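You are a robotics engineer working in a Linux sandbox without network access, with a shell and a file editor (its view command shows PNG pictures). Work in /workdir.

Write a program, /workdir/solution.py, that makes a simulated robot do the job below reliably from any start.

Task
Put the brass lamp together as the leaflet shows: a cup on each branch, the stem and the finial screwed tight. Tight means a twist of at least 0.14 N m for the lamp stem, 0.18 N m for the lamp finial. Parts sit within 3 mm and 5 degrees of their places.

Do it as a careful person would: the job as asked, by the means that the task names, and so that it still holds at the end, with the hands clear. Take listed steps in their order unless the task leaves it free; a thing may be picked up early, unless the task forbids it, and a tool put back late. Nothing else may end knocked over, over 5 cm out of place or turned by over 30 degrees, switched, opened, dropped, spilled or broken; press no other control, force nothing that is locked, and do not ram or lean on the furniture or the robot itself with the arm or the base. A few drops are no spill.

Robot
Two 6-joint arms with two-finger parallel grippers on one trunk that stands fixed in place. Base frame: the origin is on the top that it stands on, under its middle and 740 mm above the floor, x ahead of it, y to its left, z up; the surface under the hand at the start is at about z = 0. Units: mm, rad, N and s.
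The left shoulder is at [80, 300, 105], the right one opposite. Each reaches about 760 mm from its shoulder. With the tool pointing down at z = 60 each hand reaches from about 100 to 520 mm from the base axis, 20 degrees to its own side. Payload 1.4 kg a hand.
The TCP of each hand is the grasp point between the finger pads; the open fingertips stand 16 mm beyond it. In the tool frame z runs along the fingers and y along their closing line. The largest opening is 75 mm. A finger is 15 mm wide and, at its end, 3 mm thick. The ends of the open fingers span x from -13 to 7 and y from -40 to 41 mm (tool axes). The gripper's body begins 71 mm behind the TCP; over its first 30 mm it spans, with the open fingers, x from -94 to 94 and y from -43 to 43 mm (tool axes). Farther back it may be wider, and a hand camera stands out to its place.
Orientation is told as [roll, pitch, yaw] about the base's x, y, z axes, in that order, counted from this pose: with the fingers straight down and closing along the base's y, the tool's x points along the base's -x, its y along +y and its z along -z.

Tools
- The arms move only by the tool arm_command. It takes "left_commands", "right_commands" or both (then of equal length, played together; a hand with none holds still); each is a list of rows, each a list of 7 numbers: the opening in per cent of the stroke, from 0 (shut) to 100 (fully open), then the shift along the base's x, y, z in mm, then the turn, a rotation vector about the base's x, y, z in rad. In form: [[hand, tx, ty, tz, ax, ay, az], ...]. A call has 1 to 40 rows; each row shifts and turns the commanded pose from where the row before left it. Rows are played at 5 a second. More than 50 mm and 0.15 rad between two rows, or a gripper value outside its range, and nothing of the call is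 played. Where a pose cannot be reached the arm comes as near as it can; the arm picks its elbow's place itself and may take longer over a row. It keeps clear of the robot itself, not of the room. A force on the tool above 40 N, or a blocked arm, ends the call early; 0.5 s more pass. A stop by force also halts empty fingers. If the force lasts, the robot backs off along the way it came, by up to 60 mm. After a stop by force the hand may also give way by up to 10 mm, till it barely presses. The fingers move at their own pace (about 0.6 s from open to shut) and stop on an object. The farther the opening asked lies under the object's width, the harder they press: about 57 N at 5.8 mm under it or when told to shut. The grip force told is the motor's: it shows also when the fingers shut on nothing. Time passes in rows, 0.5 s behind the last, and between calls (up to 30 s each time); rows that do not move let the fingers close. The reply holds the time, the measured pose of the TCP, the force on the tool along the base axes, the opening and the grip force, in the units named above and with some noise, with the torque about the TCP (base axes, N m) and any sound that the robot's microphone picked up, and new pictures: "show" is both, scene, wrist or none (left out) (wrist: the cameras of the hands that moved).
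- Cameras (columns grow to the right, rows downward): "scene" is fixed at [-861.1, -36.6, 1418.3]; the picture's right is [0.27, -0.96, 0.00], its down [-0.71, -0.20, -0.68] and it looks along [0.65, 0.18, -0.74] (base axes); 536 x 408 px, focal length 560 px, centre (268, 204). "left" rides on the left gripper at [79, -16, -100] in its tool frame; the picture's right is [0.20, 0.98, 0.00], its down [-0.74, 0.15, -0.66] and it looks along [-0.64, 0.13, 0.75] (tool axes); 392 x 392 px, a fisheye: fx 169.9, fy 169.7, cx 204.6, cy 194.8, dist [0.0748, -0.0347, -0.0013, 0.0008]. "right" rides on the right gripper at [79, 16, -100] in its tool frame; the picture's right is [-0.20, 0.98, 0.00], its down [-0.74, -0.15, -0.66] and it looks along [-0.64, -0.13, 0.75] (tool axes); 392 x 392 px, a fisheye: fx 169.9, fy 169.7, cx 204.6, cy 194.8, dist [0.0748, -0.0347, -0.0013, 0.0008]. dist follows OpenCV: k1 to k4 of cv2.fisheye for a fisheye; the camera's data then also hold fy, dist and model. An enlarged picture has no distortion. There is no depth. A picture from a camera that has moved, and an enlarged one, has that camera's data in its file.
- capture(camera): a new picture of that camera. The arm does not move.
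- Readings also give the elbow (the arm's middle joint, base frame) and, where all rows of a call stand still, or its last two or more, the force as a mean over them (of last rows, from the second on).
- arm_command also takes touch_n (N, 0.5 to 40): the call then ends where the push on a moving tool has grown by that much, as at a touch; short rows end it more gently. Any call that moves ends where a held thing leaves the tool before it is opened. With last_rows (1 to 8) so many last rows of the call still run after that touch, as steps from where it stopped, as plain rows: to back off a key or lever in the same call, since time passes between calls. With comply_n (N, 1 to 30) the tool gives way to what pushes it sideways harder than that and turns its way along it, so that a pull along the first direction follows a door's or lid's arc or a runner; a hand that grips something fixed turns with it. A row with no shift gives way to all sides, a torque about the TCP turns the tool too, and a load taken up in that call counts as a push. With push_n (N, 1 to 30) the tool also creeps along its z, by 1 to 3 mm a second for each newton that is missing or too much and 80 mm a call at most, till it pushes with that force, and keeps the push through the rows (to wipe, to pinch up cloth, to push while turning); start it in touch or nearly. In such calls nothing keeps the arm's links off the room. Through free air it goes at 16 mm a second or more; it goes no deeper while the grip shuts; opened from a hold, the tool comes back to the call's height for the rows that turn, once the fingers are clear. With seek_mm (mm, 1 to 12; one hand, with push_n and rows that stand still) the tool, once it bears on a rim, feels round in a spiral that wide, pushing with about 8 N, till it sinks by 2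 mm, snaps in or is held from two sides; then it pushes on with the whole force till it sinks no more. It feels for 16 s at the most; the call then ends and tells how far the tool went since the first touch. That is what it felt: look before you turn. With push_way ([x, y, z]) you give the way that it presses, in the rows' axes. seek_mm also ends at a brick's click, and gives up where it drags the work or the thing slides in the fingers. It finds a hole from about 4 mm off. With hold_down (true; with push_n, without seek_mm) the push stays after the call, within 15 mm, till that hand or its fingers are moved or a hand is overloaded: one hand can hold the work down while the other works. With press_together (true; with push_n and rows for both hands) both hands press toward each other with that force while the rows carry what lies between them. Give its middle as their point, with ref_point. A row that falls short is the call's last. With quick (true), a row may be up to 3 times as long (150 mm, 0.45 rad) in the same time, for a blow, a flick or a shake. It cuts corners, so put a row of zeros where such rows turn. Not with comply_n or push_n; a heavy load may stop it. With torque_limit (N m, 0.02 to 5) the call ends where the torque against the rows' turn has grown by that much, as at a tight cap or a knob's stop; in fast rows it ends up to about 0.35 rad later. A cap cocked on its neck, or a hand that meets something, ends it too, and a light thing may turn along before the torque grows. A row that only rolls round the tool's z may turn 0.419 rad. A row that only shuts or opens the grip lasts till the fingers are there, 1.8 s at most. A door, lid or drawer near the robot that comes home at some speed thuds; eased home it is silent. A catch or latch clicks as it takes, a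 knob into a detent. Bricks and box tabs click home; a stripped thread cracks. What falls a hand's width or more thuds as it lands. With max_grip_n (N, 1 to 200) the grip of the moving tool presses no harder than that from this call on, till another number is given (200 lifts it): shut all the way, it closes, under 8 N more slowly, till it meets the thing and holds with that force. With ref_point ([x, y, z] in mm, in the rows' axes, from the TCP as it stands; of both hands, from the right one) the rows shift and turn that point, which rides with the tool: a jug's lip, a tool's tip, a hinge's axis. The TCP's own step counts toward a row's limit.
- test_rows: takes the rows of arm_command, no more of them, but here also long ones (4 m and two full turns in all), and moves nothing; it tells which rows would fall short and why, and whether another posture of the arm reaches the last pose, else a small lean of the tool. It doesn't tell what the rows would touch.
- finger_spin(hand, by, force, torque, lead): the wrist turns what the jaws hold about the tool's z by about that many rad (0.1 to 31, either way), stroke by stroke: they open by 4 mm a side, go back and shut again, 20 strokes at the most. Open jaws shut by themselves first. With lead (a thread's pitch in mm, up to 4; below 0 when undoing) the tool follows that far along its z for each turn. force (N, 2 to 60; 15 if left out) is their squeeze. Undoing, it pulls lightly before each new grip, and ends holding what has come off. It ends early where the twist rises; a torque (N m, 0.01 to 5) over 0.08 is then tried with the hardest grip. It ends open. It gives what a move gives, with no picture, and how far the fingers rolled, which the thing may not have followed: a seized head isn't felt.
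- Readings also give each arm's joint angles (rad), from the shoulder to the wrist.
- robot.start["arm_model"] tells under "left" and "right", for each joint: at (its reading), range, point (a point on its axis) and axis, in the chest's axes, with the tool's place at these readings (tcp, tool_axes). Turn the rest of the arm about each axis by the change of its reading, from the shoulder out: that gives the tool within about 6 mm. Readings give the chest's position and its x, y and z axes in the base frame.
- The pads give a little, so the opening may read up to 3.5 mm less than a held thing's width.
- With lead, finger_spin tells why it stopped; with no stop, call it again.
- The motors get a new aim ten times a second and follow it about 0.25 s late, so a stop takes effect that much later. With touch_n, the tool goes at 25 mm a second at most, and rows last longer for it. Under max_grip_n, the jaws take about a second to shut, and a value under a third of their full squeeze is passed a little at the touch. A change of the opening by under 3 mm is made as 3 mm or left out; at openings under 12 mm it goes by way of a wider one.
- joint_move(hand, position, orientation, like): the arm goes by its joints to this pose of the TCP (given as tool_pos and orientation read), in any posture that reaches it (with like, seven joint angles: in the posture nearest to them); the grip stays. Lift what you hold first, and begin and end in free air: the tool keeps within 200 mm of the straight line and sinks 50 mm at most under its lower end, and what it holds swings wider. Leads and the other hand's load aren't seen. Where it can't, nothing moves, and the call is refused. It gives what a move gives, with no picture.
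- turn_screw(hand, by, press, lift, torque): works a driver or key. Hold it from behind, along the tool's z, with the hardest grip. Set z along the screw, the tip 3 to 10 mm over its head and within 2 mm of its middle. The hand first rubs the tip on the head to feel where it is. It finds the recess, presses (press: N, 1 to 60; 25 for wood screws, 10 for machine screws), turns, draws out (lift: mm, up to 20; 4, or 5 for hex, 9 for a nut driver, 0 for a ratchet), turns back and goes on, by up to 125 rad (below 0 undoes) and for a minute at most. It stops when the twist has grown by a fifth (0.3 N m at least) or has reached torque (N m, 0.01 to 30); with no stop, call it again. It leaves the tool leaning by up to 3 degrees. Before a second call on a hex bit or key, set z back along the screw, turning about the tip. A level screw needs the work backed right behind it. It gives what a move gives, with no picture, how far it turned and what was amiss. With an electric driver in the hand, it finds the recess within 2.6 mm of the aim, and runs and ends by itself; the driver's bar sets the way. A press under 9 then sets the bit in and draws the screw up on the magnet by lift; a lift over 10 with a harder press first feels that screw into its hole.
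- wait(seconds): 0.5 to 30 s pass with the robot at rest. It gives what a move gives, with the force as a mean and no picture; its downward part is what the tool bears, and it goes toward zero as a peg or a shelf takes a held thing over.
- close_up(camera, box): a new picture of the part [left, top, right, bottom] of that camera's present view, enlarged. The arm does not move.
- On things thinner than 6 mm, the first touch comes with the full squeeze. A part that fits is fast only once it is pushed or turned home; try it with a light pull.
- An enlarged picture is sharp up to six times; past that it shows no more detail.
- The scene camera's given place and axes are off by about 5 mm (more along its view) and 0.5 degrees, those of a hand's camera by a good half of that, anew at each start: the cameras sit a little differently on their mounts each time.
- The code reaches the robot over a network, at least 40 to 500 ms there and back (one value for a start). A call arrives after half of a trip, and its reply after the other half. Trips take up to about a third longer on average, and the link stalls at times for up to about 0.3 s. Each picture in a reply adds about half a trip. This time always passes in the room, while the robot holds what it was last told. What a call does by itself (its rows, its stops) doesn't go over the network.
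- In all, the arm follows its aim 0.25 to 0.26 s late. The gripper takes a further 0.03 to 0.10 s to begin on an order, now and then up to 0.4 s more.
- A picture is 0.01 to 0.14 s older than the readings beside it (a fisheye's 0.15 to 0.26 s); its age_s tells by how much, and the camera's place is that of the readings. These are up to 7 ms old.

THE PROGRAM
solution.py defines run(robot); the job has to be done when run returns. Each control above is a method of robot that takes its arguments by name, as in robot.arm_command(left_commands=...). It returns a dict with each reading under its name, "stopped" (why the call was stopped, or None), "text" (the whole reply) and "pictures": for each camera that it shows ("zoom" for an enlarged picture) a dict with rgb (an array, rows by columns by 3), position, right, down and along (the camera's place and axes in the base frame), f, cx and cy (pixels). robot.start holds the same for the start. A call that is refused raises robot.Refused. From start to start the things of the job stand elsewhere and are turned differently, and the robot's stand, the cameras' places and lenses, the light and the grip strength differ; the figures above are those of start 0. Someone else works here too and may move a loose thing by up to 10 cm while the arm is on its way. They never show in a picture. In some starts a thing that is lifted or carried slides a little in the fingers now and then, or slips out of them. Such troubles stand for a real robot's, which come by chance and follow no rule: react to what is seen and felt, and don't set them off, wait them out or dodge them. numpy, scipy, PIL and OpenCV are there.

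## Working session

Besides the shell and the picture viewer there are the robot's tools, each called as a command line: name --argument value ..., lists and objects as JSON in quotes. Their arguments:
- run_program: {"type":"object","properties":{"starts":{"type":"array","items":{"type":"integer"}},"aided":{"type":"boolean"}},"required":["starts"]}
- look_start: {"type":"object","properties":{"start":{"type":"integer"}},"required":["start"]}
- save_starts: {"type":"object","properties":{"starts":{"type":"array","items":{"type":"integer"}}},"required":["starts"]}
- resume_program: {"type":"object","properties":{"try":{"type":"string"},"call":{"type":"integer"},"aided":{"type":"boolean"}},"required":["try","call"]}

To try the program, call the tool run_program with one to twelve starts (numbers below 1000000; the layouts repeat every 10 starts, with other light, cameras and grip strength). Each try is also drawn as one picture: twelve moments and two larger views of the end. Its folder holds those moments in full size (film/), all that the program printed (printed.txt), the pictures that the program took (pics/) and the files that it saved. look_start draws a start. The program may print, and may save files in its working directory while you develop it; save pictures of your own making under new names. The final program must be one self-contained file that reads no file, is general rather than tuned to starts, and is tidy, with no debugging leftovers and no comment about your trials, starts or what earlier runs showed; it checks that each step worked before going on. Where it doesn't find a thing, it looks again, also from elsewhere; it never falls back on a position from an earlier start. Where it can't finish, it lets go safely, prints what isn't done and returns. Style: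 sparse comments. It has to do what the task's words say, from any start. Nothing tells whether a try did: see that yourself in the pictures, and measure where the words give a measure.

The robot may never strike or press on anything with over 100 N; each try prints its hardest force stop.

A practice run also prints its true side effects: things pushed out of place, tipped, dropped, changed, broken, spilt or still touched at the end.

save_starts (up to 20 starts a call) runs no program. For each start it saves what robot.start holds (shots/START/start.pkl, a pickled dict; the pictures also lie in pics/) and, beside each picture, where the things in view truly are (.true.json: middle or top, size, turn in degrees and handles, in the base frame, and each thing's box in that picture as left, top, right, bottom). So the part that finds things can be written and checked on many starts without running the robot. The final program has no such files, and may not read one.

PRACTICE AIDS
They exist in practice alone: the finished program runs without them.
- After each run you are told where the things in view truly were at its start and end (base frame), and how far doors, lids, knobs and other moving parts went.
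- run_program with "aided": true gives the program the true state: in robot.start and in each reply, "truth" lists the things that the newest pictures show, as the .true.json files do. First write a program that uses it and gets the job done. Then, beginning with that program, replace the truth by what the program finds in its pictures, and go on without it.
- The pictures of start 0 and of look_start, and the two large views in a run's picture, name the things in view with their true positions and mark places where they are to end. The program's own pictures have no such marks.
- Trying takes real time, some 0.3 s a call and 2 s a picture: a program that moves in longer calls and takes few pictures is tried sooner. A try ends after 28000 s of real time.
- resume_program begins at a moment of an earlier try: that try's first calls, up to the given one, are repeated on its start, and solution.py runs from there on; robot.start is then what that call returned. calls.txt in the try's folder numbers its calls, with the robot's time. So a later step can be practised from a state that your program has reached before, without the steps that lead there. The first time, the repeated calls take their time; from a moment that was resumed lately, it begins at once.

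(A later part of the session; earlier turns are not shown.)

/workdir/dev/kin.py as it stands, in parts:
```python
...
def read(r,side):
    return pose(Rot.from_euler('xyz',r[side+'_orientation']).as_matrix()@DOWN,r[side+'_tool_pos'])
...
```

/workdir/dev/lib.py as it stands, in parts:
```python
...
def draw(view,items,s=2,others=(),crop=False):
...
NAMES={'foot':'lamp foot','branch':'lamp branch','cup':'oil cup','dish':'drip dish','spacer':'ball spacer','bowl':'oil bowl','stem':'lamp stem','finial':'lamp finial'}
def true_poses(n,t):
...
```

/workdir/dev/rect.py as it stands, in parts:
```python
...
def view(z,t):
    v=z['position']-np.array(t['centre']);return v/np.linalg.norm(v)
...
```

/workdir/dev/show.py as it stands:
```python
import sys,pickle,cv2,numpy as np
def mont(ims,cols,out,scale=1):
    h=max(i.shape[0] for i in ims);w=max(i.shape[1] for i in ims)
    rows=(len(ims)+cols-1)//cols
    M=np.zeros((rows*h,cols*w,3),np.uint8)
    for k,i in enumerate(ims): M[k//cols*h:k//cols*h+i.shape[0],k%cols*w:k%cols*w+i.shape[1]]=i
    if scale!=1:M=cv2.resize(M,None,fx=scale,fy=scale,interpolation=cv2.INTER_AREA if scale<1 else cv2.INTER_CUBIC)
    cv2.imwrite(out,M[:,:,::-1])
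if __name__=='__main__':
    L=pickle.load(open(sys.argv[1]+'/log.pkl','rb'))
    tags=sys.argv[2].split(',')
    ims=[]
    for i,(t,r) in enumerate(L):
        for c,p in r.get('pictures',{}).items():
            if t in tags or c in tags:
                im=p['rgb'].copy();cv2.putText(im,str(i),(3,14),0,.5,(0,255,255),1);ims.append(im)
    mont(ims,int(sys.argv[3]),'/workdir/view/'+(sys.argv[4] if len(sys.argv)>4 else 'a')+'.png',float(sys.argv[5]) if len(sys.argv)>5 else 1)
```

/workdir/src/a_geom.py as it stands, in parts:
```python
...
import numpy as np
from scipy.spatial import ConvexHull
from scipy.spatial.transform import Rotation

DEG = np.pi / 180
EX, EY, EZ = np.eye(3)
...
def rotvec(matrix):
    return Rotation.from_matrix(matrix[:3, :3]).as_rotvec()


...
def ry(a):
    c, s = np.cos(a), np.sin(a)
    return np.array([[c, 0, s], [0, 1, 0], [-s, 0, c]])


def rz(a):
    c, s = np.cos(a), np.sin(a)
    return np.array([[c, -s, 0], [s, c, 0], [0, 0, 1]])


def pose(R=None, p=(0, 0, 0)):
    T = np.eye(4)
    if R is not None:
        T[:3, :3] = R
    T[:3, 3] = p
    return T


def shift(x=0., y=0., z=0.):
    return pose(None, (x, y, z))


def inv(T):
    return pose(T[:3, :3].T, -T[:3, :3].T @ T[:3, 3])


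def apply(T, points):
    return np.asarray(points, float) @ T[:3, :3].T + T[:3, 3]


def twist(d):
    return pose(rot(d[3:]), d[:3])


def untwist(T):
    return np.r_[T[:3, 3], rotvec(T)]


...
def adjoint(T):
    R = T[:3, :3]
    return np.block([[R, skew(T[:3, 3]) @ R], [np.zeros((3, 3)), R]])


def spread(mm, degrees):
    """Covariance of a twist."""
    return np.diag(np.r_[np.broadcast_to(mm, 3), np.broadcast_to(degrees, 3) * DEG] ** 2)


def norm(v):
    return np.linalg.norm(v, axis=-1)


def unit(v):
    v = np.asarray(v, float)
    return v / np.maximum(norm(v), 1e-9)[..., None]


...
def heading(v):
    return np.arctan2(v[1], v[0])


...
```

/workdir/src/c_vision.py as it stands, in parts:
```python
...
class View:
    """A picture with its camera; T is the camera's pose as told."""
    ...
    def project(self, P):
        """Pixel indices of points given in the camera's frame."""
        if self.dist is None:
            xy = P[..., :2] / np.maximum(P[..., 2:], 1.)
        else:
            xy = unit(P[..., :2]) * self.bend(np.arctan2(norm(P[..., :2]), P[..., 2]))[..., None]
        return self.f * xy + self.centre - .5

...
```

View /workdir/view/a.png

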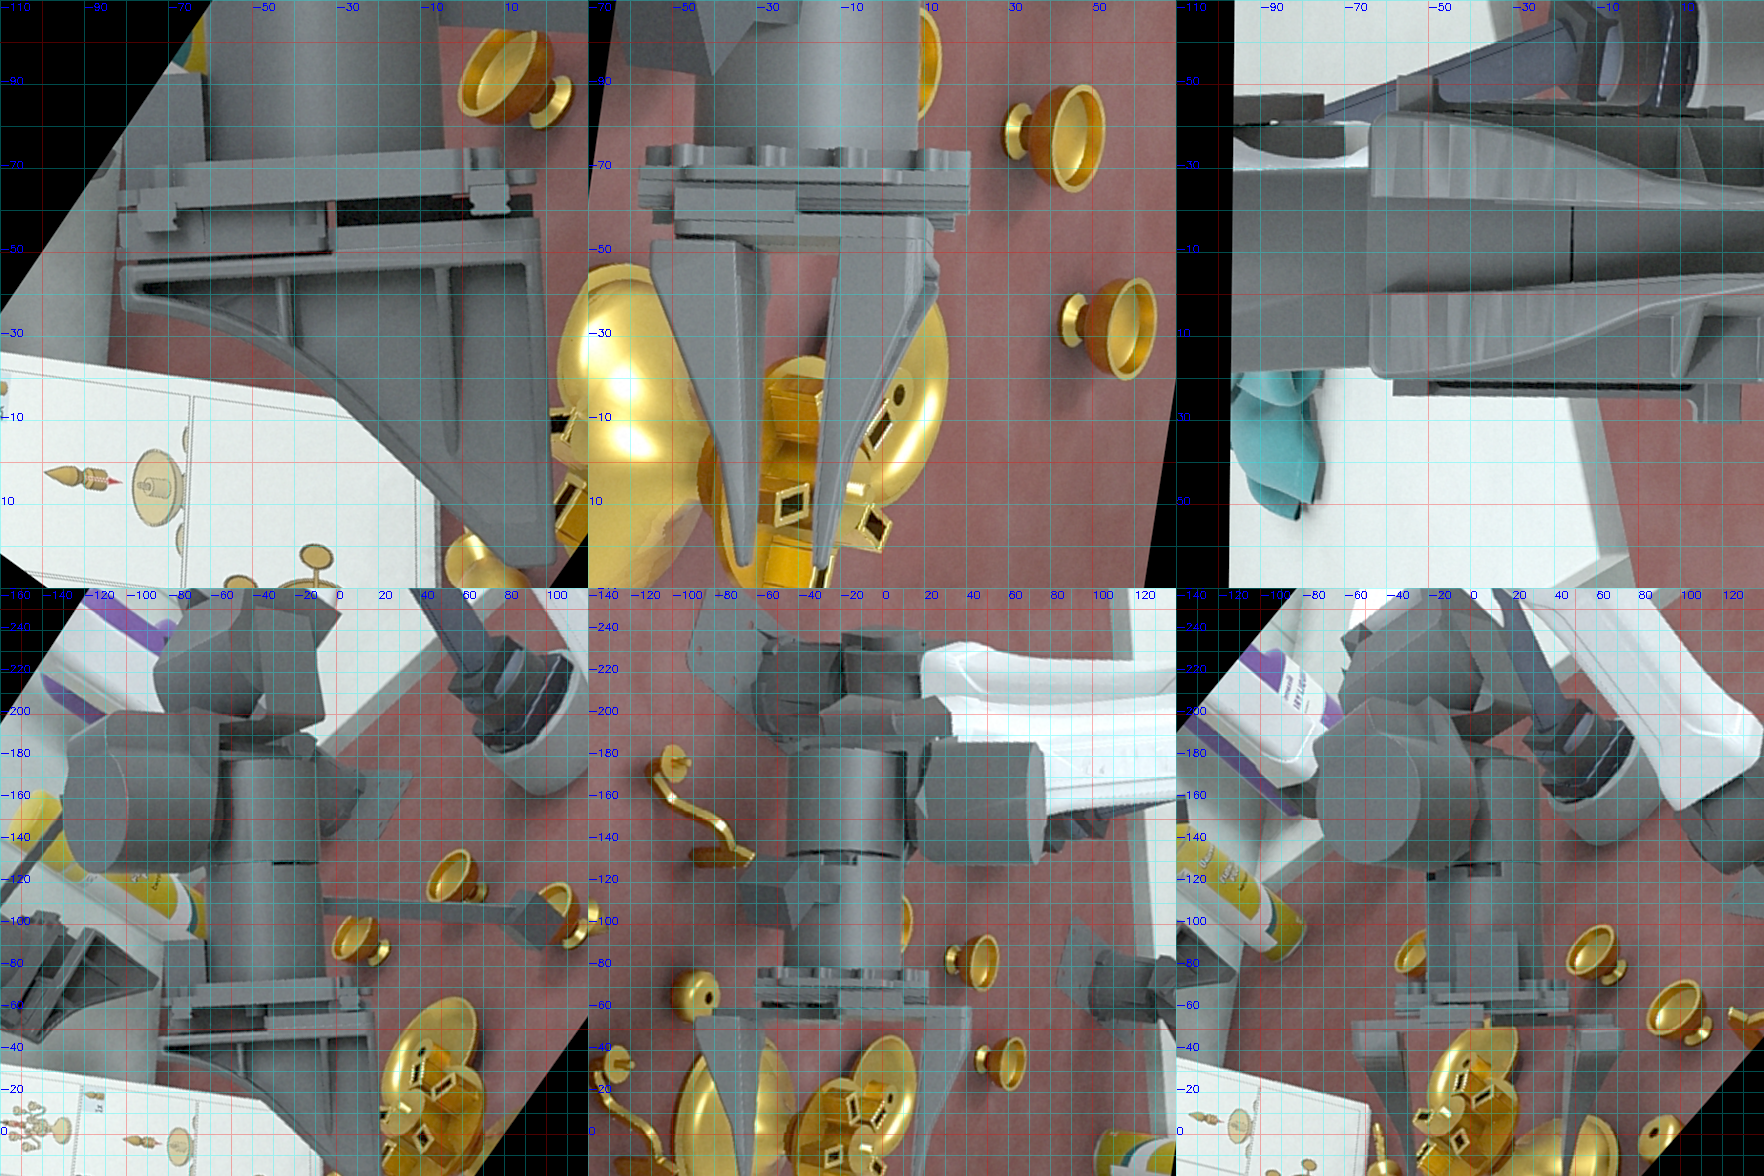

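```bash
cd /workdir
cat > src/d_body.py <<'EOF'
# ---------------------------------------------------------------- the robot's build

SIDES = {'left': 1, 'right': -1}
DOWN = np.diag([-1., 1., -1.])
LOW = np.array([-2.583, -1.536, .26, -1.536, .035, -2.059])
HIGH = np.array([2.583, 2.059, 3.054, 1.536, 3.107, 2.059])
AXES = (2, 1, 1, 1, 0, 2)
ZEROS = np.array([0, 0, 1, 1, 1, 0]) * np.pi / 2
LINKS = np.array([(0, 0, 0), (20, 0, 0), (0, 0, 264), (245, 0, 60), (0, 0, -74), (0, 0, 0)])
TOOL = pose(DOWN, (-44, 0, -166.3))
STROKE = 75.


def chain(base, q):
    """The frames of the six links and the tool, for any array of joint angles."""
    q = np.asarray(q, float) - ZEROS
    c, s, T, frames = np.cos(q), np.sin(q), base, []
    for k, axis in enumerate(AXES):
        step = np.zeros(q.shape[:-1] + (4, 4))
        i, j = (axis + 1) % 3, (axis + 2) % 3
        step[..., axis, axis] = step[..., 3, 3] = 1
        step[..., i, i] = step[..., j, j] = c[..., k]
        step[..., j, i], step[..., i, j], step[..., :3, 3] = s[..., k], -s[..., k], LINKS[k]
        frames.append(T := T @ step)
    return np.stack(frames + [T @ TOOL], -3)


def solve(base, T):
    """Joint angles for any array of tool poses; nan where out of reach."""
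    W = inv(base) @ T @ inv(TOOL)
    x, y, z = np.moveaxis(W[..., :3, 3], -1, 0)
    turn = np.arctan2(y, x)
    c, s = np.cos(turn)[..., None], np.sin(turn)[..., None]
    ahead, aside = c * W[..., 0, :3] + s * W[..., 1, :3], c * W[..., 1, :3] - s * W[..., 0, :3]
    pitch = np.arctan2(ahead[..., 2], W[..., 2, 2])
    u, v = np.hypot(x, y) - 20 + 74 * np.sin(pitch), z + 74 * np.cos(pitch)
    forearm = np.hypot(245, 60)
    k = (u * u + v * v - 264 ** 2 - forearm ** 2) / (2 * 264 * forearm)
    bend = np.arccos(np.where(np.abs(k) < 1, k, np.nan))
    q1 = np.arctan2(u, v) - np.arctan2(forearm * np.sin(bend), 264 + forearm * k)
    q2 = bend + np.arctan2(60, 245)
    return np.stack([turn, q1, q2, pitch + np.pi - q1 - q2, np.arccos(np.clip(aside[..., 2], -1, 1)),
                     np.arctan2(aside[..., 0], aside[..., 1])], -1)


def leeway(q):
    """How far the joints are from their stops."""
    return np.nan_to_num(np.minimum(q - LOW, HIGH - q).min(-1), nan=-9)


def beads(a, b, radius, gap=None):
    """A row of balls (x, y, z, radius) from a to b."""
    n = int(np.ceil(norm(np.subtract(b, a)) / (gap or radius))) + 1
    return np.c_[np.linspace(a, b, n), np.full(n, radius)]


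def finger_balls():
    rows = []
    for z in (14.5, 12, 9, 5.5, 1.5, -3, -8, -14, -21, -29, -38, -50):
        r = np.interp(z, (-52, -10, 16), (10.5, 3.3, 1.5))
        back = np.interp(z, (-50, -40, -28, -10, 16), (-92, -53, -37, -20, 2.5))
        y = .04 * (16 - z) + r
        rows.append(beads((7.3 - r, y, z), (min(back + r, 7.3 - r), y, z), r, 1.5 * r + .5))
    return np.vstack(rows)


FINGER = finger_balls()
PALM = np.vstack([beads((-84, y, -71), (-2, y, -71), 12, 14) for y in (-30, -15, 0, 15, 30)]
                 + [beads((-44, 0, -100), (-44, 0, -165), 32, 22), beads((-80, -10, -92), (-80, 10, -92), 16)])
LIMBS = {1: np.vstack([beads((0, 0, 50), (0, 0, 220), 35, 28), beads((0, -14, 264), (0, 14, 264), 44)]),
         2: np.vstack([beads((20, 0, 55), (190, 0, 60), 34, 28), beads((245, -10, 60), (245, 10, 60), 38)]),
         3: np.vstack([beads((50, 0, -74), (66, 0, -74), 37), beads((20, 0, -25), (50, 0, -45), 30)])}


def hand_balls(opening, eye):
    """The fingers, the palm and the camera on its stalk, in the tool's frame."""
    finger = FINGER + [0, opening / 2, 0, 0]
    box = eye + [6, 0, -7]
    return np.vstack([finger, finger * [1, -1, 1, 1], PALM, beads((-10, 0, -114), box, 8, 12), np.r_[box, 17]])


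def moved(T, balls):
    """Balls carried by any array of poses."""
    centres = balls[:, :3] @ np.swapaxes(T[..., :3, :3], -1, -2) + T[..., None, :3, 3]
    return np.concatenate([centres, np.broadcast_to(balls[:, 3:], centres.shape[:-1] + (1,))], -1)


class Balls:
    """Balls as something that blocks the view."""

    def __init__(self, balls):
        self.balls = balls

    def hides(self, eye, points):
        c, d = self.balls[:, :3] - eye, points - eye
        length = norm(d)[:, None]
        along = np.clip(unit(d) @ c.T, 0, length)
        miss = (c * c).sum(1) - 2 * along * (unit(d) @ c.T) + along ** 2
        return ((miss < self.balls[:, 3] ** 2) & (along < length) & (norm(c) > self.balls[:, 3] + 12)).any(1)
EOF
cat > src/e_belief.py <<'EOF'
# ---------------------------------------------------------------- what is believed about poses

class Belief:
    """One Kalman filter over the poses of things, of the cameras and the arms' errors."""

    def __init__(self):
        self.P, self.members = np.zeros((0, 0)), []

    def add(self, member, cov):
        n = len(self.P)
        self.members.append(member)
        self.P = np.pad(self.P, (0, len(cov)))
        self.P[n:, n:] = cov
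        return slice(n, len(self.P))

    def relative(self, a, b):
        """The pose of b in a (None: the table's frame) and its Jacobian."""
        if a is None:
            return b.T, adjoint(inv(b.T)) @ b.jacobian()
        return inv(a.T) @ b.T, adjoint(inv(b.T)) @ (b.jacobian() - a.jacobian())

    def expect(self, a, b):
        T, H = self.relative(a, b)
        return T, H @ self.P @ H.T

    def absorb(self, a, b, best, info, noise):
        """Takes in a fit whose most likely pose, under the expectation widened by noise, is best."""
        total = np.zeros(len(self.P))
        for _ in range(3):
            T, H = self.relative(a, b)
            S = H @ self.P @ H.T + noise
            K = self.P @ H.T @ np.linalg.inv(S)
            step = K @ (untwist(inv(T) @ best) + H @ total) - total
            total += step
            for member in self.members:
                member.nudge(step[member.index])
        self.P -= K @ (S - np.linalg.inv(np.linalg.inv(S) + info)) @ K.T
        self.P = (self.P + self.P.T) / 2

    def measure(self, a, b, seen, info):
        noise = spread(.02, .02)
        T, S = self.expect(a, b)
        d = np.linalg.solve(np.linalg.inv(S + noise) + info, info @ untwist(inv(T) @ seen))
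        self.absorb(a, b, T @ twist(d), info, noise)


class Frame:
    """An uncertain pose, fixed to a parent frame or to the table."""

    def __init__(self, belief, parent, local, cov):
        self.belief, self.parent, self.local = belief, parent, local
        self.index = belief.add(self, cov)

    @property
    def T(self):
        return self.parent.T @ self.local if self.parent else self.local

    def nudge(self, d):
        self.local = self.local @ twist(d)

    def jacobian(self):
        J = self.parent.jacobian() if self.parent else np.zeros((6, len(self.belief.P)))
        J[:, self.index] += adjoint(self.T)
        return J

    def loosen(self, cov):
        self.belief.P[self.index, self.index] += cov

    def reset(self, parent, local, cov):
        self.parent, self.local = parent, local
        self.belief.P[self.index] = self.belief.P[:, self.index] = 0
        self.loosen(cov)

    def attach(self, parent, cov):
        """Stays where it is, but rides on parent from now on."""
        self.local, H = self.belief.relative(parent, self)
        self.parent, P = parent, self.belief.P
        P[self.index] = H @ P
        P[:, self.index] = P @ H.T
        self.loosen(cov)
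EOF
cat > src/f_arm.py <<'EOF'
# ---------------------------------------------------------------- an arm

WANDER = np.array([.07, .06, .06, .1, .1, .1]) * DEG


class Arm:
    """Readings, commands and the errors between the read and the true pose of one arm."""

    def __init__(self, robot, belief, side):
        self.robot, self.belief, self.side = robot, belief, side
        self.told_base = shift(60, 300 * SIDES[side], 105)
        self.base = Frame(belief, None, self.told_base, spread((10, 5, 4), (.5, .7, .4)))
        self.errors = np.zeros(18)
        self.errors[9:11] = .5 * DEG
        sizes = np.r_[.4, .5, .5, 3.5, 2, 2.5, 0, .1, .1, .3, .3, .2] * DEG
        self.index = belief.add(self, np.diag(np.r_[sizes, WANDER] ** 2))
        self.q, self.held = None, None
        self.note(robot.start)
        self.aim, self.opening = self.read.copy(), self.width
        self.view = View(robot.start['pictures'][side])
        self.mount = inv(self.read) @ self.view.T
        self.camera = Frame(belief, self, self.mount, spread(2.5, .4))

    def nudge(self, d):
        self.errors += d

    def weight(self, frames):
        """The torque of the hand's weight about each joint (N m)."""
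        hand = frames[..., 6:, :3, :] @ [-44, 0, -90, 1]
        lever = hand - frames[..., :6, :3, 3]
        axes = np.stack([frames[..., k, :3, axis] for k, axis in enumerate(AXES)], -2)
        return (np.cross(lever, [0, 0, -.01]) * axes).sum(-1)

    def offsets(self, q):
        e = self.errors
        return e[:6] + e[6:12] * self.weight(chain(self.told_base, q)) + e[12:]

    def frames(self, q):
        """The true frames of the links at the joint readings q."""
        return chain(self.base.T, q + self.offsets(q))

    def joints(self, T):
        """The joint readings at which the tool truly has the pose T."""
        true = solve(self.base.T, T)
        return true - self.offsets(true - self.errors[:6])

    @property
    def T(self):
        return self.frames(self.q)[6]

    def jacobian(self):
        frames = self.frames(self.q)
        axes = np.array([frames[k, :3, axis] for k, axis in enumerate(AXES)])
        screws = np.c_[np.cross(frames[:6, :3, 3], axes), axes].T
        J = self.base.jacobian()
        J[:, self.index] = np.c_[screws, screws * self.weight(frames), screws]
        return J

    def balls(self, q, opening):
        """The hand and the links as balls, for any array of joint readings."""
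        frames = self.frames(q)
        hand = moved(frames[..., 6, :, :], hand_balls(opening, self.mount[:3, 3]))
        return np.concatenate([hand] + [moved(frames[..., k, :, :], b) for k, b in LIMBS.items()], -2)

    def set_read(self, T):
        q = solve(self.told_base, T)
        if np.isnan(q).any():
            return
        if self.q is not None:
            travel = np.abs(q - self.q)
            keep = np.exp(-travel / .3 - norm(travel) / 2)
            P, part = self.belief.P, slice(self.index.stop - 6, self.index.stop)
            self.errors[12:] *= keep
            P[part] *= keep[:, None]
            P[:, part] *= keep
            P[part, part] += np.diag(WANDER ** 2 * (1 - keep ** 2))
        self.read, self.q = T, q

    def note(self, reply):
        reading = {key[len(self.side) + 1:]: value for key, value in reply.items() if key.startswith(self.side + '_')}
        self.set_read(pose(Rotation.from_euler('xyz', reading['orientation']).as_matrix() @ DOWN, reading['tool_pos']))
        self.width, self.squeeze = reading['grip_width'], reading['gripper_force']
        self.force = np.array(reading.get('mean force', reading['contact_force']))
        self.torque = np.array(reading['wrist_torque'])

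    def play(self, poses, rest=0, trust=.5, **options):
        """Commands the read poses, a row each; tells why the call was stopped, if it was."""
        poses = list(poses) or [self.aim]
        poses += poses[-1:] * rest
        for first in range(0, len(poses), 40):
            rows, last = [], self.aim
            for T in poses[first:first + 40]:
                step = np.r_[T[:3, 3] - last[:3, 3], rotvec(T[:3, :3] @ last[:3, :3].T)]
                rows.append([float(np.clip(100 * self.opening / STROKE, 0, 100))] + step.tolist())
                last = T
            self.reply = self.robot.arm_command(**{self.side + '_commands': rows}, **options)
            self.note(self.reply)
            self.aim = last
            if self.reply['stopped']:
                self.aim = self.read.copy()
                return self.reply['stopped']
        lag = untwist(inv(self.aim) @ self.read)
        self.aim = self.aim @ twist(lag * trust * np.repeat([1, .5], 3))

    def follow(self, path, mm=40., rad=.12, **options):
        """Runs through joint readings along straight joint moves, easing in and out."""
        path = np.vstack([solve(self.told_base, self.aim), path])
        if np.isnan(path[0]).any():
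            path[0] = self.q
        dense = densify(path, .01)
        T = chain(self.told_base, dense)[:, 6]
        turn = norm(Rotation.from_matrix(T[1:, :3, :3] @ T[:-1, :3, :3].transpose(0, 2, 1)).as_rotvec())
        cost = np.max([norm(np.diff(T[:, :3, 3], axis=0)) / mm, turn / rad, np.abs(np.diff(dense, axis=0)).max(1) / .15], 0)
        length = np.r_[0, np.cumsum(cost + 1e-9)]
        ramp = np.arange(1, int(length[-1]) + 3.)
        pace = np.minimum(1, .4 * np.minimum(ramp, ramp[::-1]))
        while pace.sum() < length[-1]:
            pace = np.insert(pace, len(pace) // 2, 1.)
        marks = np.cumsum(pace) / pace.sum() * length[-1]
        q = np.array([np.interp(marks, length, column) for column in dense.T]).T
        return self.play(chain(self.told_base, q)[:, 6], **options)

    def glide(self, T, mm=8., rad=.05, **options):
        """Moves the tool in a straight line to the true pose T."""
        q = self.joints(T)
        if leeway(q) < -.02:
            return 'out of reach'
        goal = chain(self.told_base, q)[6]
        d = untwist(inv(self.aim) @ goal)
        n = int(np.ceil(max(norm(d[:3]) / mm, norm(d[3:]) / rad, 1e-3)))
        return self.play([self.aim @ twist(d * k / n) for k in range(1, n + 1)], **options)

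    def grip(self, opening, **options):
        self.opening = opening
        return self.play([], trust=0, **options)


def densify(path, step):
    counts = np.ceil(np.abs(np.diff(path, axis=0)).max(1) / step + 1e-9).astype(int)
    return np.vstack([path[:1]] + [np.linspace(a, b, n + 1)[1:] for a, b, n in zip(path, path[1:], counts)])
EOF
cd dev; cat > t.py <<'EOF'
from lib import *
import pickle,kin
from show import mont
L=pickle.load(open('../runs/007_start8/log.pkl','rb'))
class R:start=L[0][1]
b=Belief();a=Arm(R,b,'left');print(a.q,kin.joints(R.start,'left'),len(a.balls(a.q,75)),len(FINGER))
q=np.random.uniform(LOW,HIGH,(5,6))*.5+[0,0,.7,0,.7,0];print(np.abs(solve(a.told_base,chain(a.told_base,q)[:,6])-q).max(),np.abs(a.joints(a.frames(q)[:,6])-q).max())
ims=[]
for i in (6,14,22,5,13,21):
    r=L[i][1];v=View(r['pictures']['zoom']);a.note(r['reading']);a.errors[:6]=np.array([0,0,0,-3.3,0,0])*DEG
    B=a.balls(a.q,a.width);P=apply(inv(v.T),B[:,:3]);u=v.project(P);im=v.rgb.copy();im=(255*(im/255.)**.7).astype(np.uint8)
    for (x,y),rr in zip(u,B[:,3]*v.f/P[:,2]):cv2.circle(im,(int(x),int(y)),int(rr),(0,255,255),1)
    ims.append(cv2.addWeighted(im,.5,(255*(v.rgb/255.)**.7).astype(np.uint8),.5,0))
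mont(ims,3,'../view/a.png')
EOF
python t.py
```

```text
[-0.    0.43  1.36  1.35  1.57  0.01] [-0.    0.43  1.36  1.35  1.57  0.01] 183 53
1.3322676295501878e-15 7.569675521262864e-05
```

View /workdir/view/a.png

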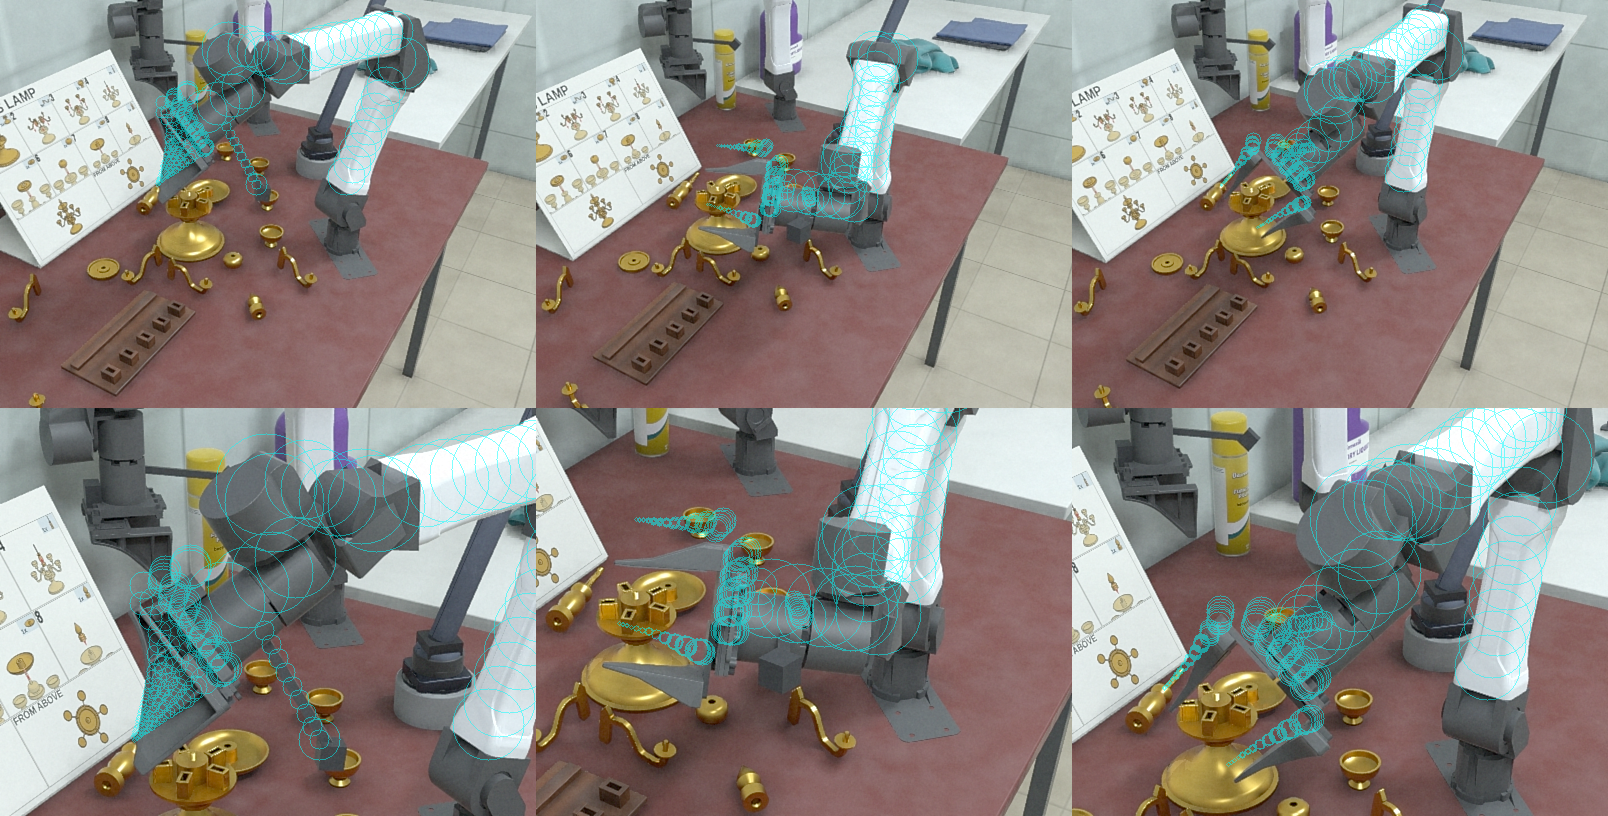

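```bash
cd /workdir; sed -i 's/^from scipy.spatial import ConvexHull$/from scipy.spatial import ConvexHull, cKDTree/' src/a_geom.py
python - <<'EOF'
s=open('/workdir/src/a_geom.py').read()
s=s.replace('''    def hides(self, eye, points):
        hit = np.zeros(len(points), bool)
''','''    def surface(self, gap):
        """Points on the surface, about gap apart."""
        a, b, c = self.faces.transpose(1, 0, 2)
        counts = np.ceil(np.max([norm(b - a), norm(c - b), norm(a - c)], 0) / gap * 1.5 + 1e-6).astype(int)
        points = []
        for n in np.unique(counts):
            weights = np.array([(i, j, n - i - j) for i in range(n + 1) for j in range(n + 1 - i)]) / n
            points.append((weights @ self.faces[counts == n]).reshape(-1, 3))
        points = np.vstack(points)
        points = points[np.argsort(-norm(points - self.middle))]
        return points[np.unique(np.round(points / gap), axis=0, return_index=True)[1]]

    def hides(self, eye, points):
        hit = np.zeros(len(points), bool)
''')
open('/workdir/src/a_geom.py','w').write(s)
EOF
cat > src/g_world.py <<'EOF'
# ---------------------------------------------------------------- the room

SURFACE = {kind: shape.surface(2.) for kind, shape in SHAPES.items()}
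CARGO = {kind: np.pad(shape.surface(5.), ((0, 0), (0, 1))) for kind, shape in SHAPES.items()}


class Thing(Frame):
    def __init__(self, belief, kind, T, cov):
        super().__init__(belief, None, T, cov)
        self.kind, self.shape, self.fitted = kind, SHAPES[kind], False

    @property
    def middle(self):
        return apply(self.T, self.shape.middle)


class World:
    def __init__(self, robot):
        self.robot, self.belief = robot, Belief()
        self.arms = {side: Arm(robot, self.belief, side) for side in SIDES}
        self.view = View(robot.start['pictures']['scene'])
        self.camera = Frame(self.belief, None, self.view.T, spread((5, 5, 9), .55))
        self.things, self.planes, self.fixtures = [], [], []

    def enlarge(self, arm, points, border=.12):
        """A close-up of these points from an arm's camera or (None) the scene's."""
        eye = arm or self
        u = eye.view.project(apply(inv(eye.camera.T), points)) + .5
        size = np.array([eye.view.w, eye.view.h])
        low, high = np.clip(u.min(0), 0, size), np.clip(u.max(0), 0, size)
        half = np.clip(((high - low) / size).max() * (.5 + border), 1 / 14, .5) * size
        middle = np.clip((low + high) / 2, half, size - half)
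        reply = self.robot.close_up(camera=arm.side if arm else 'scene', box=np.r_[middle - half, middle + half].tolist())
        view = View(reply['pictures']['zoom'])
        if arm:
            arm.set_read(view.T @ inv(arm.mount))
        return view

    def blockers(self, camera, thing):
        """What may stand between a camera and a thing."""
        back, eye = inv(camera.T), camera.T[:3, 3]
        ray = unit(thing.middle - eye)
        others = [(t.shape, back @ t.T) for t in self.things if t is not thing
                  and norm(np.cross(t.middle - eye, ray)) < t.shape.radius + thing.shape.radius]
        balls = np.vstack([arm.balls(arm.q, arm.width) for arm in self.arms.values()])
        near = norm(np.cross(balls[:, :3] - eye, ray)) < balls[:, 3] + thing.shape.radius
        return others + [(Balls(balls[near] + [0, 0, 0, .7]), back)]

    def study(self, arm, view, thing, least=.42):
        """Fits a thing in a picture and takes the fit in, if it is good."""
        camera = (arm or self).camera
        prior, cov = self.belief.expect(camera, thing)
        sight = np.r_[inv(prior)[:3, 3], 0, 0, 0]
        noise = spread(.12, .12) + np.outer(sight, sight) * .003 ** 2
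        found = fit(view, thing.shape, prior, cov + noise, self.blockers(camera, thing))
        d = untwist(inv(prior) @ found.T)
        found.surprise = np.sqrt(d @ np.linalg.solve(cov + noise, d))
        found.good = found.quality > least and found.surprise < 6
        trace('study', self, arm, view, thing, prior, found)
        if found.good:
            self.belief.absorb(camera, thing, found.T, found.info, noise)
        return found

    def outline(self, arm, thing):
        """Points that enclose a thing, wherever it may be."""
        _, cov = self.belief.expect((arm or self).camera, thing)
        doubt = 2 * np.sqrt(np.diag(cov)[:3].max())
        hull = thing.shape.hull
        return apply(thing.T, hull + doubt * unit(hull - thing.shape.middle))

    def look(self, arm, *things, points=None):
        view = self.enlarge(arm, np.vstack([self.outline(arm, t) for t in things]) if points is None else points)
        return [self.study(arm, view, t).good for t in things]


class Space:
    """Tells how far an arm, with what it holds, stays clear of the rest."""

    def __init__(self, world, arm, without=(), extra=()):
        self.arm, self.planes = arm, world.planes
        things = [t for t in world.things if t not in without and t is not arm.held]
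        self.parts = cKDTree(np.vstack([apply(t.T, SURFACE[t.kind]) for t in things] + list(extra) + [[0, 0, -999]]))
        other, = [a for a in world.arms.values() if a is not arm]
        self.balls = np.vstack([other.balls(other.q, other.width), *world.fixtures]
                               + [moved(a.base.T, beads((0, 0, -90), (10, 0, 0), 46, 30)) for a in (arm, other)])

    def gap(self, balls, far=30., floor=True):
        """The clearance of any array of sets of balls, up to far."""
        centres, radii = balls[..., :3], balls[..., 3]
        gaps = np.minimum(centres[..., 2] - radii, far) if floor else np.full(radii.shape, far)
        for plane in self.planes:
            gaps = np.minimum(gaps, centres @ plane[:3] + plane[3] - radii)
        for group in (radii < 6, radii >= 6):
            if group.any():
                reach = radii[group].max() + far
                d = self.parts.query(centres[group], distance_upper_bound=reach)[0]
                gaps[group] = np.minimum(gaps[group], d - radii[group])
        flat = centres.reshape(-1, 3)
        low, high = flat.min(0) - 50 - far, flat.max(0) + 50 + far
        near = self.balls[((self.balls[:, :3] + self.balls[:, 3:] > low) & (self.balls[:, :3] - self.balls[:, 3:] < high)).all(1)]
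        if len(near):
            d = cdist(flat, near[:, :3]) - near[:, 3]
            gaps = np.minimum(gaps, d.min(1).reshape(radii.shape) - radii - 8)
        return gaps.min(-1)

    def clearance(self, q, opening, cargo=None, far=30.):
        """The clearance at joint readings q; cargo are balls in the tool's frame."""
        arm, q = self.arm, np.atleast_2d(q)
        frames = arm.frames(q)
        hand = hand_balls(opening, arm.mount[:3, 3])
        balls = moved(frames[:, 6], hand if cargo is None else np.vstack([hand, cargo]))
        limbs = {k: moved(frames[:, k], b) for k, b in LIMBS.items()}
        gaps = self.gap(np.concatenate([balls, limbs[1][:, 2:], limbs[2], limbs[3]], 1), far)
        coarse = np.concatenate([balls[:, :2 * len(FINGER):7], balls[:, 2 * len(FINGER):len(hand)], balls[:, len(hand)::9]], 1)
        own = np.concatenate([limbs[1], limbs[2][:, :-2]], 1)
        d = norm(coarse[:, :, None, :3] - own[:, None, :, :3]) - coarse[:, :, None, 3] - own[:, None, :, 3]
        return np.minimum(gaps, d.min((1, 2)) - 6)


def cargo_of(thing, grip):
    return moved(grip, CARGO[thing.kind])


def find_path(space, start, goal, opening, cargo, margin=14.):
    """A list of joint readings from start to goal that keeps clear, or None."""
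    ends = np.array([start, goal])
    tight = np.minimum(space.clearance(ends, opening, cargo) - .5, margin)

    def free(a, b):
        q = densify(np.array([a, b]), .035)
        away = np.abs(q[:, None] - ends).max(2)
        need = np.minimum((tight + 40 * np.maximum(away - .03, 0)).min(1), margin)
        return all((space.clearance(q[k::3], opening, cargo, margin) >= need[k::3]).all() for k in range(min(3, len(q))))

    def shorten(path):
        k = 0
        while k < len(path) - 2:
            far = next((j for j in range(len(path) - 1, k + 1, -1) if free(path[k], path[j])), k + 1)
            path, k = path[:k + 1] + path[far:], k + 1
        return path

    if free(start, goal):
        return [start, goal]
    for back, up in ((.15, .1), (.3, .25), (.55, .45)):
        lifted = np.clip(ends + [0, -back, back - up, up * .5, 0, 0], LOW + .05, HIGH - .05)
        if free(start, lifted[0]) and free(lifted[1], goal) and free(*lifted):
            return shorten([start, *lifted, goal])
    rng = np.random.default_rng(0)
    trees = [[[start]], [[goal]]]
    for n in range(260):
        grown, other = trees[n % 2], trees[1 - n % 2]
        aim = ends[rng.integers(2)] + rng.normal(size=6) * [.5, .4, .4, .6, .5, .7] * rng.uniform(.2, 1.5) - [0, .2, 0, 0, 0, 0]
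        aim = np.clip(aim, LOW + .05, HIGH - .05)
        branch = min(grown, key=lambda b: norm(b[-1] - aim))
        aim = branch[-1] + (aim - branch[-1]) * min(1, rng.uniform(.2, .8) / norm(aim - branch[-1]))
        if free(branch[-1], aim):
            grown.append(branch + [aim])
            mate = min(other, key=lambda b: norm(b[-1] - aim))
            if free(aim, mate[-1]):
                path = grown[-1] + mate[::-1]
                return shorten(path[::-1] if n % 2 else path)
EOF
sed -i 's/^from scipy.spatial.transform import Rotation$/from scipy.spatial.distance import cdist\nfrom scipy.spatial.transform import Rotation/' src/a_geom.py
cat >> dev/lib.py <<'EOF'
import time,pickle
LOG=[];VERB=[1]
def trace(what,*a):
    if what=='study':
        w,arm,view,thing,prior,f=a
        d=untwist(inv(prior)@f.T)
        if VERB[0]:print(' [%d] %s sees %s q%.2f n%d s%.1f'%(len(LOG),arm.side if arm else 'scene',thing.kind,f.quality,f.count,f.surprise),'' if f.good else 'BAD',d[:3].round(1),(d[3:]/DEG).round(1))
        cam=(arm or w).camera
        LOG.append(dict(rgb=view.rgb,f=view.f,centre=view.centre,dist=view.dist,kind=thing.kind,prior=prior,T=f.T,q=f.quality,cam=cam.T,told=view.T,info=f.info,side=arm.side if arm else 'scene',
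            others=[(next(k for k,s in SHAPES.items() if s is o) if isinstance(o,Shape) else o.balls,S) for o,S in w.blockers(cam,thing)]))
    else: print(what,*a)
def logview(e):
    v=View.__new__(View);v.rgb=e['rgb'];v.h,v.w=v.rgb.shape[:2];v.f,v.centre,v.dist,v.T=e['f'],e['centre'],e['dist'],e['told'];v._tensor=None;v._maps={}
    return v,[(SHAPES[o] if isinstance(o,str) else Balls(o),S) for o,S in e['others']]
def savelog():pickle.dump(LOG,open('log.pkl','wb'))
def truth_pose(kind,t):
    T=true_poses(kind,t)
    if kind=='finial':return T[3]
    return T[0]
def aided_world(robot,truth=None):
    w=World(robot);K={v:k for k,v in NAMES.items()}
    for t in truth or robot.start['truth']:
        if t['name'] in K:
            k=K[t['name']];w.things.append(Thing(w.belief,k,truth_pose(k,t),spread((3,3,.3),(.3,.3,3 if k in('foot','branch') else .1)) if k not in('stem','finial') else spread(2,2)))
    w.foot=[t for t in w.things if t.kind=='foot'][0]
    n=unit([-.707,.707,.3]);w.planes.append(np.r_[n,-n@(w.foot.T[:3,3]+[78,-78,0])-5])
    w.fixtures.append(np.vstack([beads((0,0,20),(0,0,60),55),beads((0,0,80),(-150,0,600),30)]))
    return w
EOF
cat > dev/sl.py <<'EOF'
from lib import *
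import sys
from show import mont
L=pickle.load(open(sys.argv[1]+'/log.pkl','rb'));ims=[]
idx=[]
for a in sys.argv[2].split(','):
    if ':' in a:b,c=a.split(':');idx+=range(len(L))[int(b or 0):int(c or len(L))]
    else:idx.append(int(a))
s=float(sys.argv[4]) if len(sys.argv)>4 else 1
for i in idx:
    e=L[i];v,o=logview(e)
    im=draw(v,[(SHAPES[e['kind']],e['T'])] if e['kind'] and len(sys.argv)<6 else [],s=s,others=o);cv2.putText(im,'%d %s %.2f'%(i,e['kind'],e['q']),(3,14),0,.5,(0,255,255),1);ims.append(im)
mont(ims,int(sys.argv[3]),'/workdir/view/a.png')
EOF
cat > src/h_moves.py <<'EOF'
# ---------------------------------------------------------------- moving about

class Trouble(Exception):
    """A step did not work."""


def travel(world, arm, goal, without=(), **options):
    """Takes the arm to the joint readings goal on a free path."""
    cargo = cargo_of(arm.held, arm.held.local) if arm.held else None
    path = find_path(Space(world, arm, without), arm.q, goal, max(arm.opening, arm.width), cargo)
    if path is None:
        raise Trouble('no free path')
    stopped = arm.follow(path[1:], rest=1, **options)
    if stopped:
        raise Trouble(stopped)


def viewpoints(arm, target, distance, count, rng):
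    """Random tool poses from which the camera sees the target past the fingers."""
    away = heading(target - arm.base.T[:3, 3])
    poses = []
    for _ in range(count):
        R = rz(away + rng.normal() * .7) @ ry(-rng.uniform(0, 1.2)) @ rz(rng.uniform(-1.9, 1.9)) @ DOWN
        ray = unit([rng.uniform(-.4, .15), rng.uniform(-.3, .3), 1])
        poses.append(pose(R, target - R @ (arm.mount[:3, 3] + ray * rng.uniform(*distance))))
    return np.array(poses)


def calibrate(world, arm, thing, views):
    """Looks at a thing from varied postures to learn the arm's errors."""
    rng = np.random.default_rng(1)
    seen = [arm.q]
    for n in range(views):
        doubt = 45 if n < 2 else 25
        poses = viewpoints(arm, thing.middle, (200, 300) if n < 2 else (170, 280), 150, rng)
        q = arm.joints(poses)
        q = q[(leeway(q) > .08) & (poses[:, 2, 2] < -.3)]
        q = q[Space(world, arm).clearance(q, arm.opening, far=50) > doubt]
        novelty = cdist(q, seen).min(1) - .45 * norm(q - arm.q)
        for k in np.argsort(-novelty)[:3]:
            try:
                travel(world, arm, q[k])
            except Trouble:
                continue
            seen.append(q[k])
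            world.look(arm, thing)
            break


def settle(arm, goal, tolerance=.5, tries=4):
    """Brings the tool to the true pose goal in short, slow steps."""
    for _ in range(tries):
        stopped = arm.glide(goal, mm=2.5, rad=.03, trust=.7)
        miss = norm(arm.T[:3, 3] - goal[:3, 3])
        if stopped or miss < tolerance:
            break
    return miss
EOF
cat > solution.py <<'EOF'
import sys
sys.path.insert(0,'/workdir/dev')
from lib import *
def grasp(point,close,approach,contact=(1,0,6)):
    R=np.c_[np.cross(close,approach),close,approach]
    return pose(R,point-R@contact)
def run(robot):
  try:job(robot)
  finally:savelog()
def job(robot):
    t0=time.time()
    w=aided_world(robot);a=w.arms['left'];foot=w.foot
    w.look(None,foot)
    a.glide(shift(0,0,25)@a.T,mm=20)
    calibrate(w,a,foot,10)
    print('errors',a.errors/DEG,untwist(inv(a.told_base)@a.base.T)/[1,1,1,DEG,DEG,DEG],untwist(inv(a.mount)@a.camera.local)/[1,1,1,DEG,DEG,DEG],time.time()-t0)
    for n in range(2):
        b=min([t for t in w.things if t.kind=='branch' and not t.fitted],key=lambda t:norm(t.middle[:2]-[420,380]))
        sp=Space(w,a,[b]);best=[]
        for k in range(5):
            S=foot.T@pose(rz(k*72*DEG))@shift(30,0,87)
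            if any(t.fitted and norm(t.T[:3,3]-S[:3,3])<10 for t in w.things):continue
            for ph in np.arange(-60,61,10)*DEG:
                for fl in (1,-1):
                    G=grasp(np.array([0,0,40.]),fl*EY,ry(ph)@-EZ)
                    q=a.joints(np.array([b.T@G,shift(0,0,40)@b.T@G,S@G,shift(0,0,35)@S@G]))
                    if leeway(q).min()<.06:continue
                    c=sp.clearance(q,30).min()
                    if c>4:best.append((min(c,10)-abs(ph)*5+min(leeway(q).min(),.3)*20,k,ph,fl,G))
        _,k,ph,fl,G=max(best,key=lambda e:e[0]);print('branch',b.middle,'socket',k,ph/DEG,fl,len(best))
        seat=pose(rz(k*72*DEG))@shift(30,0,87)
        a.opening=40
        travel(w,a,a.joints(shift(0,0,40)@b.T@G));w.look(a,b)
        a.glide(shift(0,0,15)@b.T@G,rest=1);w.look(a,b)
        print('settle',settle(a,b.T@G,.7));w.look(a,b)
        print(a.grip(0,rest=3),a.width,a.squeeze,a.force)
        b.attach(a,spread(1.5,3));a.held=b
        w.look(a,b);print('in hand',untwist(G@b.local)/[1,1,1,DEG,DEG,DEG])
        a.glide(shift(0,0,40)@a.T,rest=1);b.loosen(spread(.5,2));w.look(a,b);print('in hand',untwist(G@b.local)/[1,1,1,DEG,DEG,DEG],a.width,a.force)
        goal=lambda h:foot.T@seat@shift(0,0,h)@inv(b.local)
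        travel(w,a,a.joints(goal(38)));b.loosen(spread(.3,1));w.look(a,b);w.look(a,foot)
        for h in (26,23):
            print('settle',settle(a,goal(h)))
            w.look(a,b,foot,points=apply(b.T,np.vstack([b.shape.hull,[[0,0,-25],[-30,0,-20]]])))
            w.look(a,b,foot,points=apply(b.T,beads((-15,-15,-15),(15,15,15),5)[:,:3]))
            w.look(None,b,foot,points=apply(b.T,np.vstack([b.shape.hull,[[0,0,-45],[-70,0,-20]]])))
            print('rel',untwist(inv(foot.T@seat)@b.T)/[1,1,1,DEG,DEG,DEG])
        print('settle',settle(a,goal(22),.35))
        print('rel',untwist(inv(foot.T@seat)@b.T)/[1,1,1,DEG,DEG,DEG])
        for h in (18,14,8,2,-2):
            s=a.glide(goal(h),mm=1.5,trust=0,rest=2);r=untwist(inv(foot.T@seat)@b.T)/[1,1,1,DEG,DEG,DEG]
            print(h,s,r,a.force,a.torque,[l for l in a.reply['text'].split('\n') if not l.startswith(('left','right','chest','time'))])
            if r[2]>h+3.5:
                print(a.play([],rest=3,trust=0,push_n=10,seek_mm=3,push_way=[0,0,-1]));print(a.reply['text'][:600]);a.aim=a.read.copy()
                print('after seek',untwist(inv(foot.T@seat)@b.T)/[1,1,1,DEG,DEG,DEG]);break
        b.loosen(spread(1,2));w.look(a,b,foot)
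        print(a.grip(30,rest=2),a.width)
        a.held=None;b.attach(foot,spread(1,2));b.fitted=True
        a.glide(shift(0,0,35)@a.T,rest=1);w.look(a,b,foot);w.look(None,b,foot);print('final',untwist(inv(seat)@b.local)/[1,1,1,DEG,DEG,DEG],time.time()-t0)
EOF
cd dev; cat > t.py <<'EOF'
from lib import *
L=pickle.load(open('../runs/007_start8/log.pkl','rb'))
class R:start=L[0][1]
print({k:(len(SURFACE[k]),len(CARGO[k])) for k in SURFACE})
w=aided_world(R);a=w.arms['left'];t=time.time();sp=Space(w,a);print(time.time()-t)
rng=np.random.default_rng(0)
q=a.joints(viewpoints(a,w.foot.middle,(200,300),150,rng));q=q[leeway(q)>.08];t=time.time();c=sp.clearance(q,75,far=50);print(len(q),time.time()-t,c)
print(sp.clearance(a.q,75))
for g in q[c>25][:8]:
    t=time.time();p=find_path(sp,a.q,g,75,None);print(p and len(p),time.time()-t)
EOF
OMP_NUM_THREADS=1 python t.py
```

```text
{'foot': (18307, 2483), 'branch': (1358, 264), 'cup': (2146, 278), 'dish': (2104, 340), 'spacer': (1104, 168), 'bowl': (5496, 716), 'stem': (2986, 487), 'finial': (1319, 224)}
0.01641988754272461
89 0.039029836654663086 [  5.28   8.15   4.37   4.16   8.37   8.61   8.46 -50.4   -3.3    5.05   4.86   7.96   4.03  10.09  -3.93   7.4    9.29   8.48   2.9   13.61   1.82  12.9    4.39   6.15   6.87  -8.15   8.31  15.01
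  10.39  12.85   8.58   6.     2.49   8.37   5.93   3.87  -5.36   8.35  13.53   8.77   0.27   7.62   6.46   4.17   0.86   5.31   8.01 -13.54  10.19   0.44   5.08   4.43  12.03  -0.06   5.71   5.21
   6.04   6.14  11.89   5.51   9.65  -0.29   4.39   8.28   9.17   2.81   8.09   3.96  12.26  -0.33   5.7    6.81   1.42   9.96   2.7    9.04   9.1    6.04   8.01   2.63   7.55  15.56  11.33   2.98
   3.47  14.13   4.64   8.82  10.91]
[14.13]
```

```bash
cd /workdir; python - <<'EOF'
s=open('/workdir/src/g_world.py').read()
s=s.replace('''        own = np.concatenate(''','''        coarse = coarse[:, coarse[0, :, 3] < 30]
        own = np.concatenate(''').replace("d.min((1, 2)) - 6)","4 * (d.min((1, 2)) - 5))")
open('/workdir/src/g_world.py','w').write(s)
EOF
cd dev; OMP_NUM_THREADS=1 python t.py
```

```text
{'foot': (18307, 2483), 'branch': (1358, 264), 'cup': (2146, 278), 'dish': (2104, 340), 'spacer': (1104, 168), 'bowl': (5496, 716), 'stem': (2986, 487), 'finial': (1319, 224)}
0.013698101043701172
89 0.033483028411865234 [  5.28   8.15   4.37   4.16   8.37   8.61   8.46 -50.4   -3.3    5.05   4.86   7.96   4.03  10.09  -3.93   7.4    9.29   8.48   2.9   13.61   1.82  12.9    4.39   6.15   6.87  -8.15   8.31  15.01
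  10.39  12.85   8.58   6.     2.49   8.37   5.93   3.87  -5.36   8.35  13.53   8.77   0.27   7.62   6.46   4.17   0.86   5.31   8.01 -13.54  10.19   0.44   5.08   4.43  12.03  -0.06   5.71   5.21
   6.04   6.14  11.89   5.51   9.65  -0.29   4.39   8.28   9.17   2.81   8.09   3.96  12.26  -0.33   5.7    6.81   1.42   9.96   2.7    9.04   9.1    6.04   8.01   2.63   7.55  15.56  11.33   2.98
   3.47  14.13   4.64   8.82  10.91]
[14.13]
```

```bash
cd /workdir; python - <<'EOF'
s=open('/workdir/src/g_world.py').read()
s=s.replace('''        self.balls = np.vstack([other.balls(other.q, other.width), *world.fixtures]
                               + [moved(a.base.T, beads((0, 0, -90), (10, 0, 0), 46, 30)) for a in (arm, other)])
''','''        self.balls = np.vstack([other.balls(other.q, other.width), *world.fixtures])
''').replace("limbs[1][:, 2:], limbs[2], limbs[3]]","limbs[1], limbs[2], limbs[3]]").replace("own = np.concatenate([limbs[1]","own = np.concatenate([limbs[0], limbs[1]")
open('/workdir/src/g_world.py','w').write(s)
s=open('/workdir/src/d_body.py').read()
s=s.replace("LIMBS = {1:","LIMBS = {0: beads((0, 0, -90), (12, 0, 0), 45, 30),\n         1:")
open('/workdir/src/d_body.py','w').write(s)
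EOF
cd dev; OMP_NUM_THREADS=1 python t.py
```

```text
{'foot': (18307, 2483), 'branch': (1358, 264), 'cup': (2146, 278), 'dish': (2104, 340), 'spacer': (1104, 168), 'bowl': (5496, 716), 'stem': (2986, 487), 'finial': (1319, 224)}
0.01401519775390625
89 0.035153865814208984 [  50.     50.     50.     50.     45.53   50.     50.   -212.5     9.79   25.52   18.42   50.     50.     50.     -3.93   50.     50.     50.     50.     18.57   50.     33.54   50.     50.
   50.     50.     50.     36.02   50.     50.     50.     40.34   35.38   50.     50.     50.     29.19   50.     50.     50.     34.51   26.55   32.7    50.     50.     50.     50.    -45.72
   10.19   34.63   50.     50.     50.     50.     40.11   50.     50.     50.     33.63   50.     50.     39.51   50.     50.     50.     50.     50.     50.     37.33   50.     50.     50.
   50.     50.     50.     50.     50.     45.04   50.     50.     50.     50.     50.     50.     50.     50.     50.     50.     50.  ]
[22.2]
3 0.021422863006591797
3 0.019855022430419922
3 0.01793074607849121
3 0.023252248764038086
2 0.011371135711669922
2 0.004164934158325195
2 0.005476951599121094
3 0.022485971450805664
```

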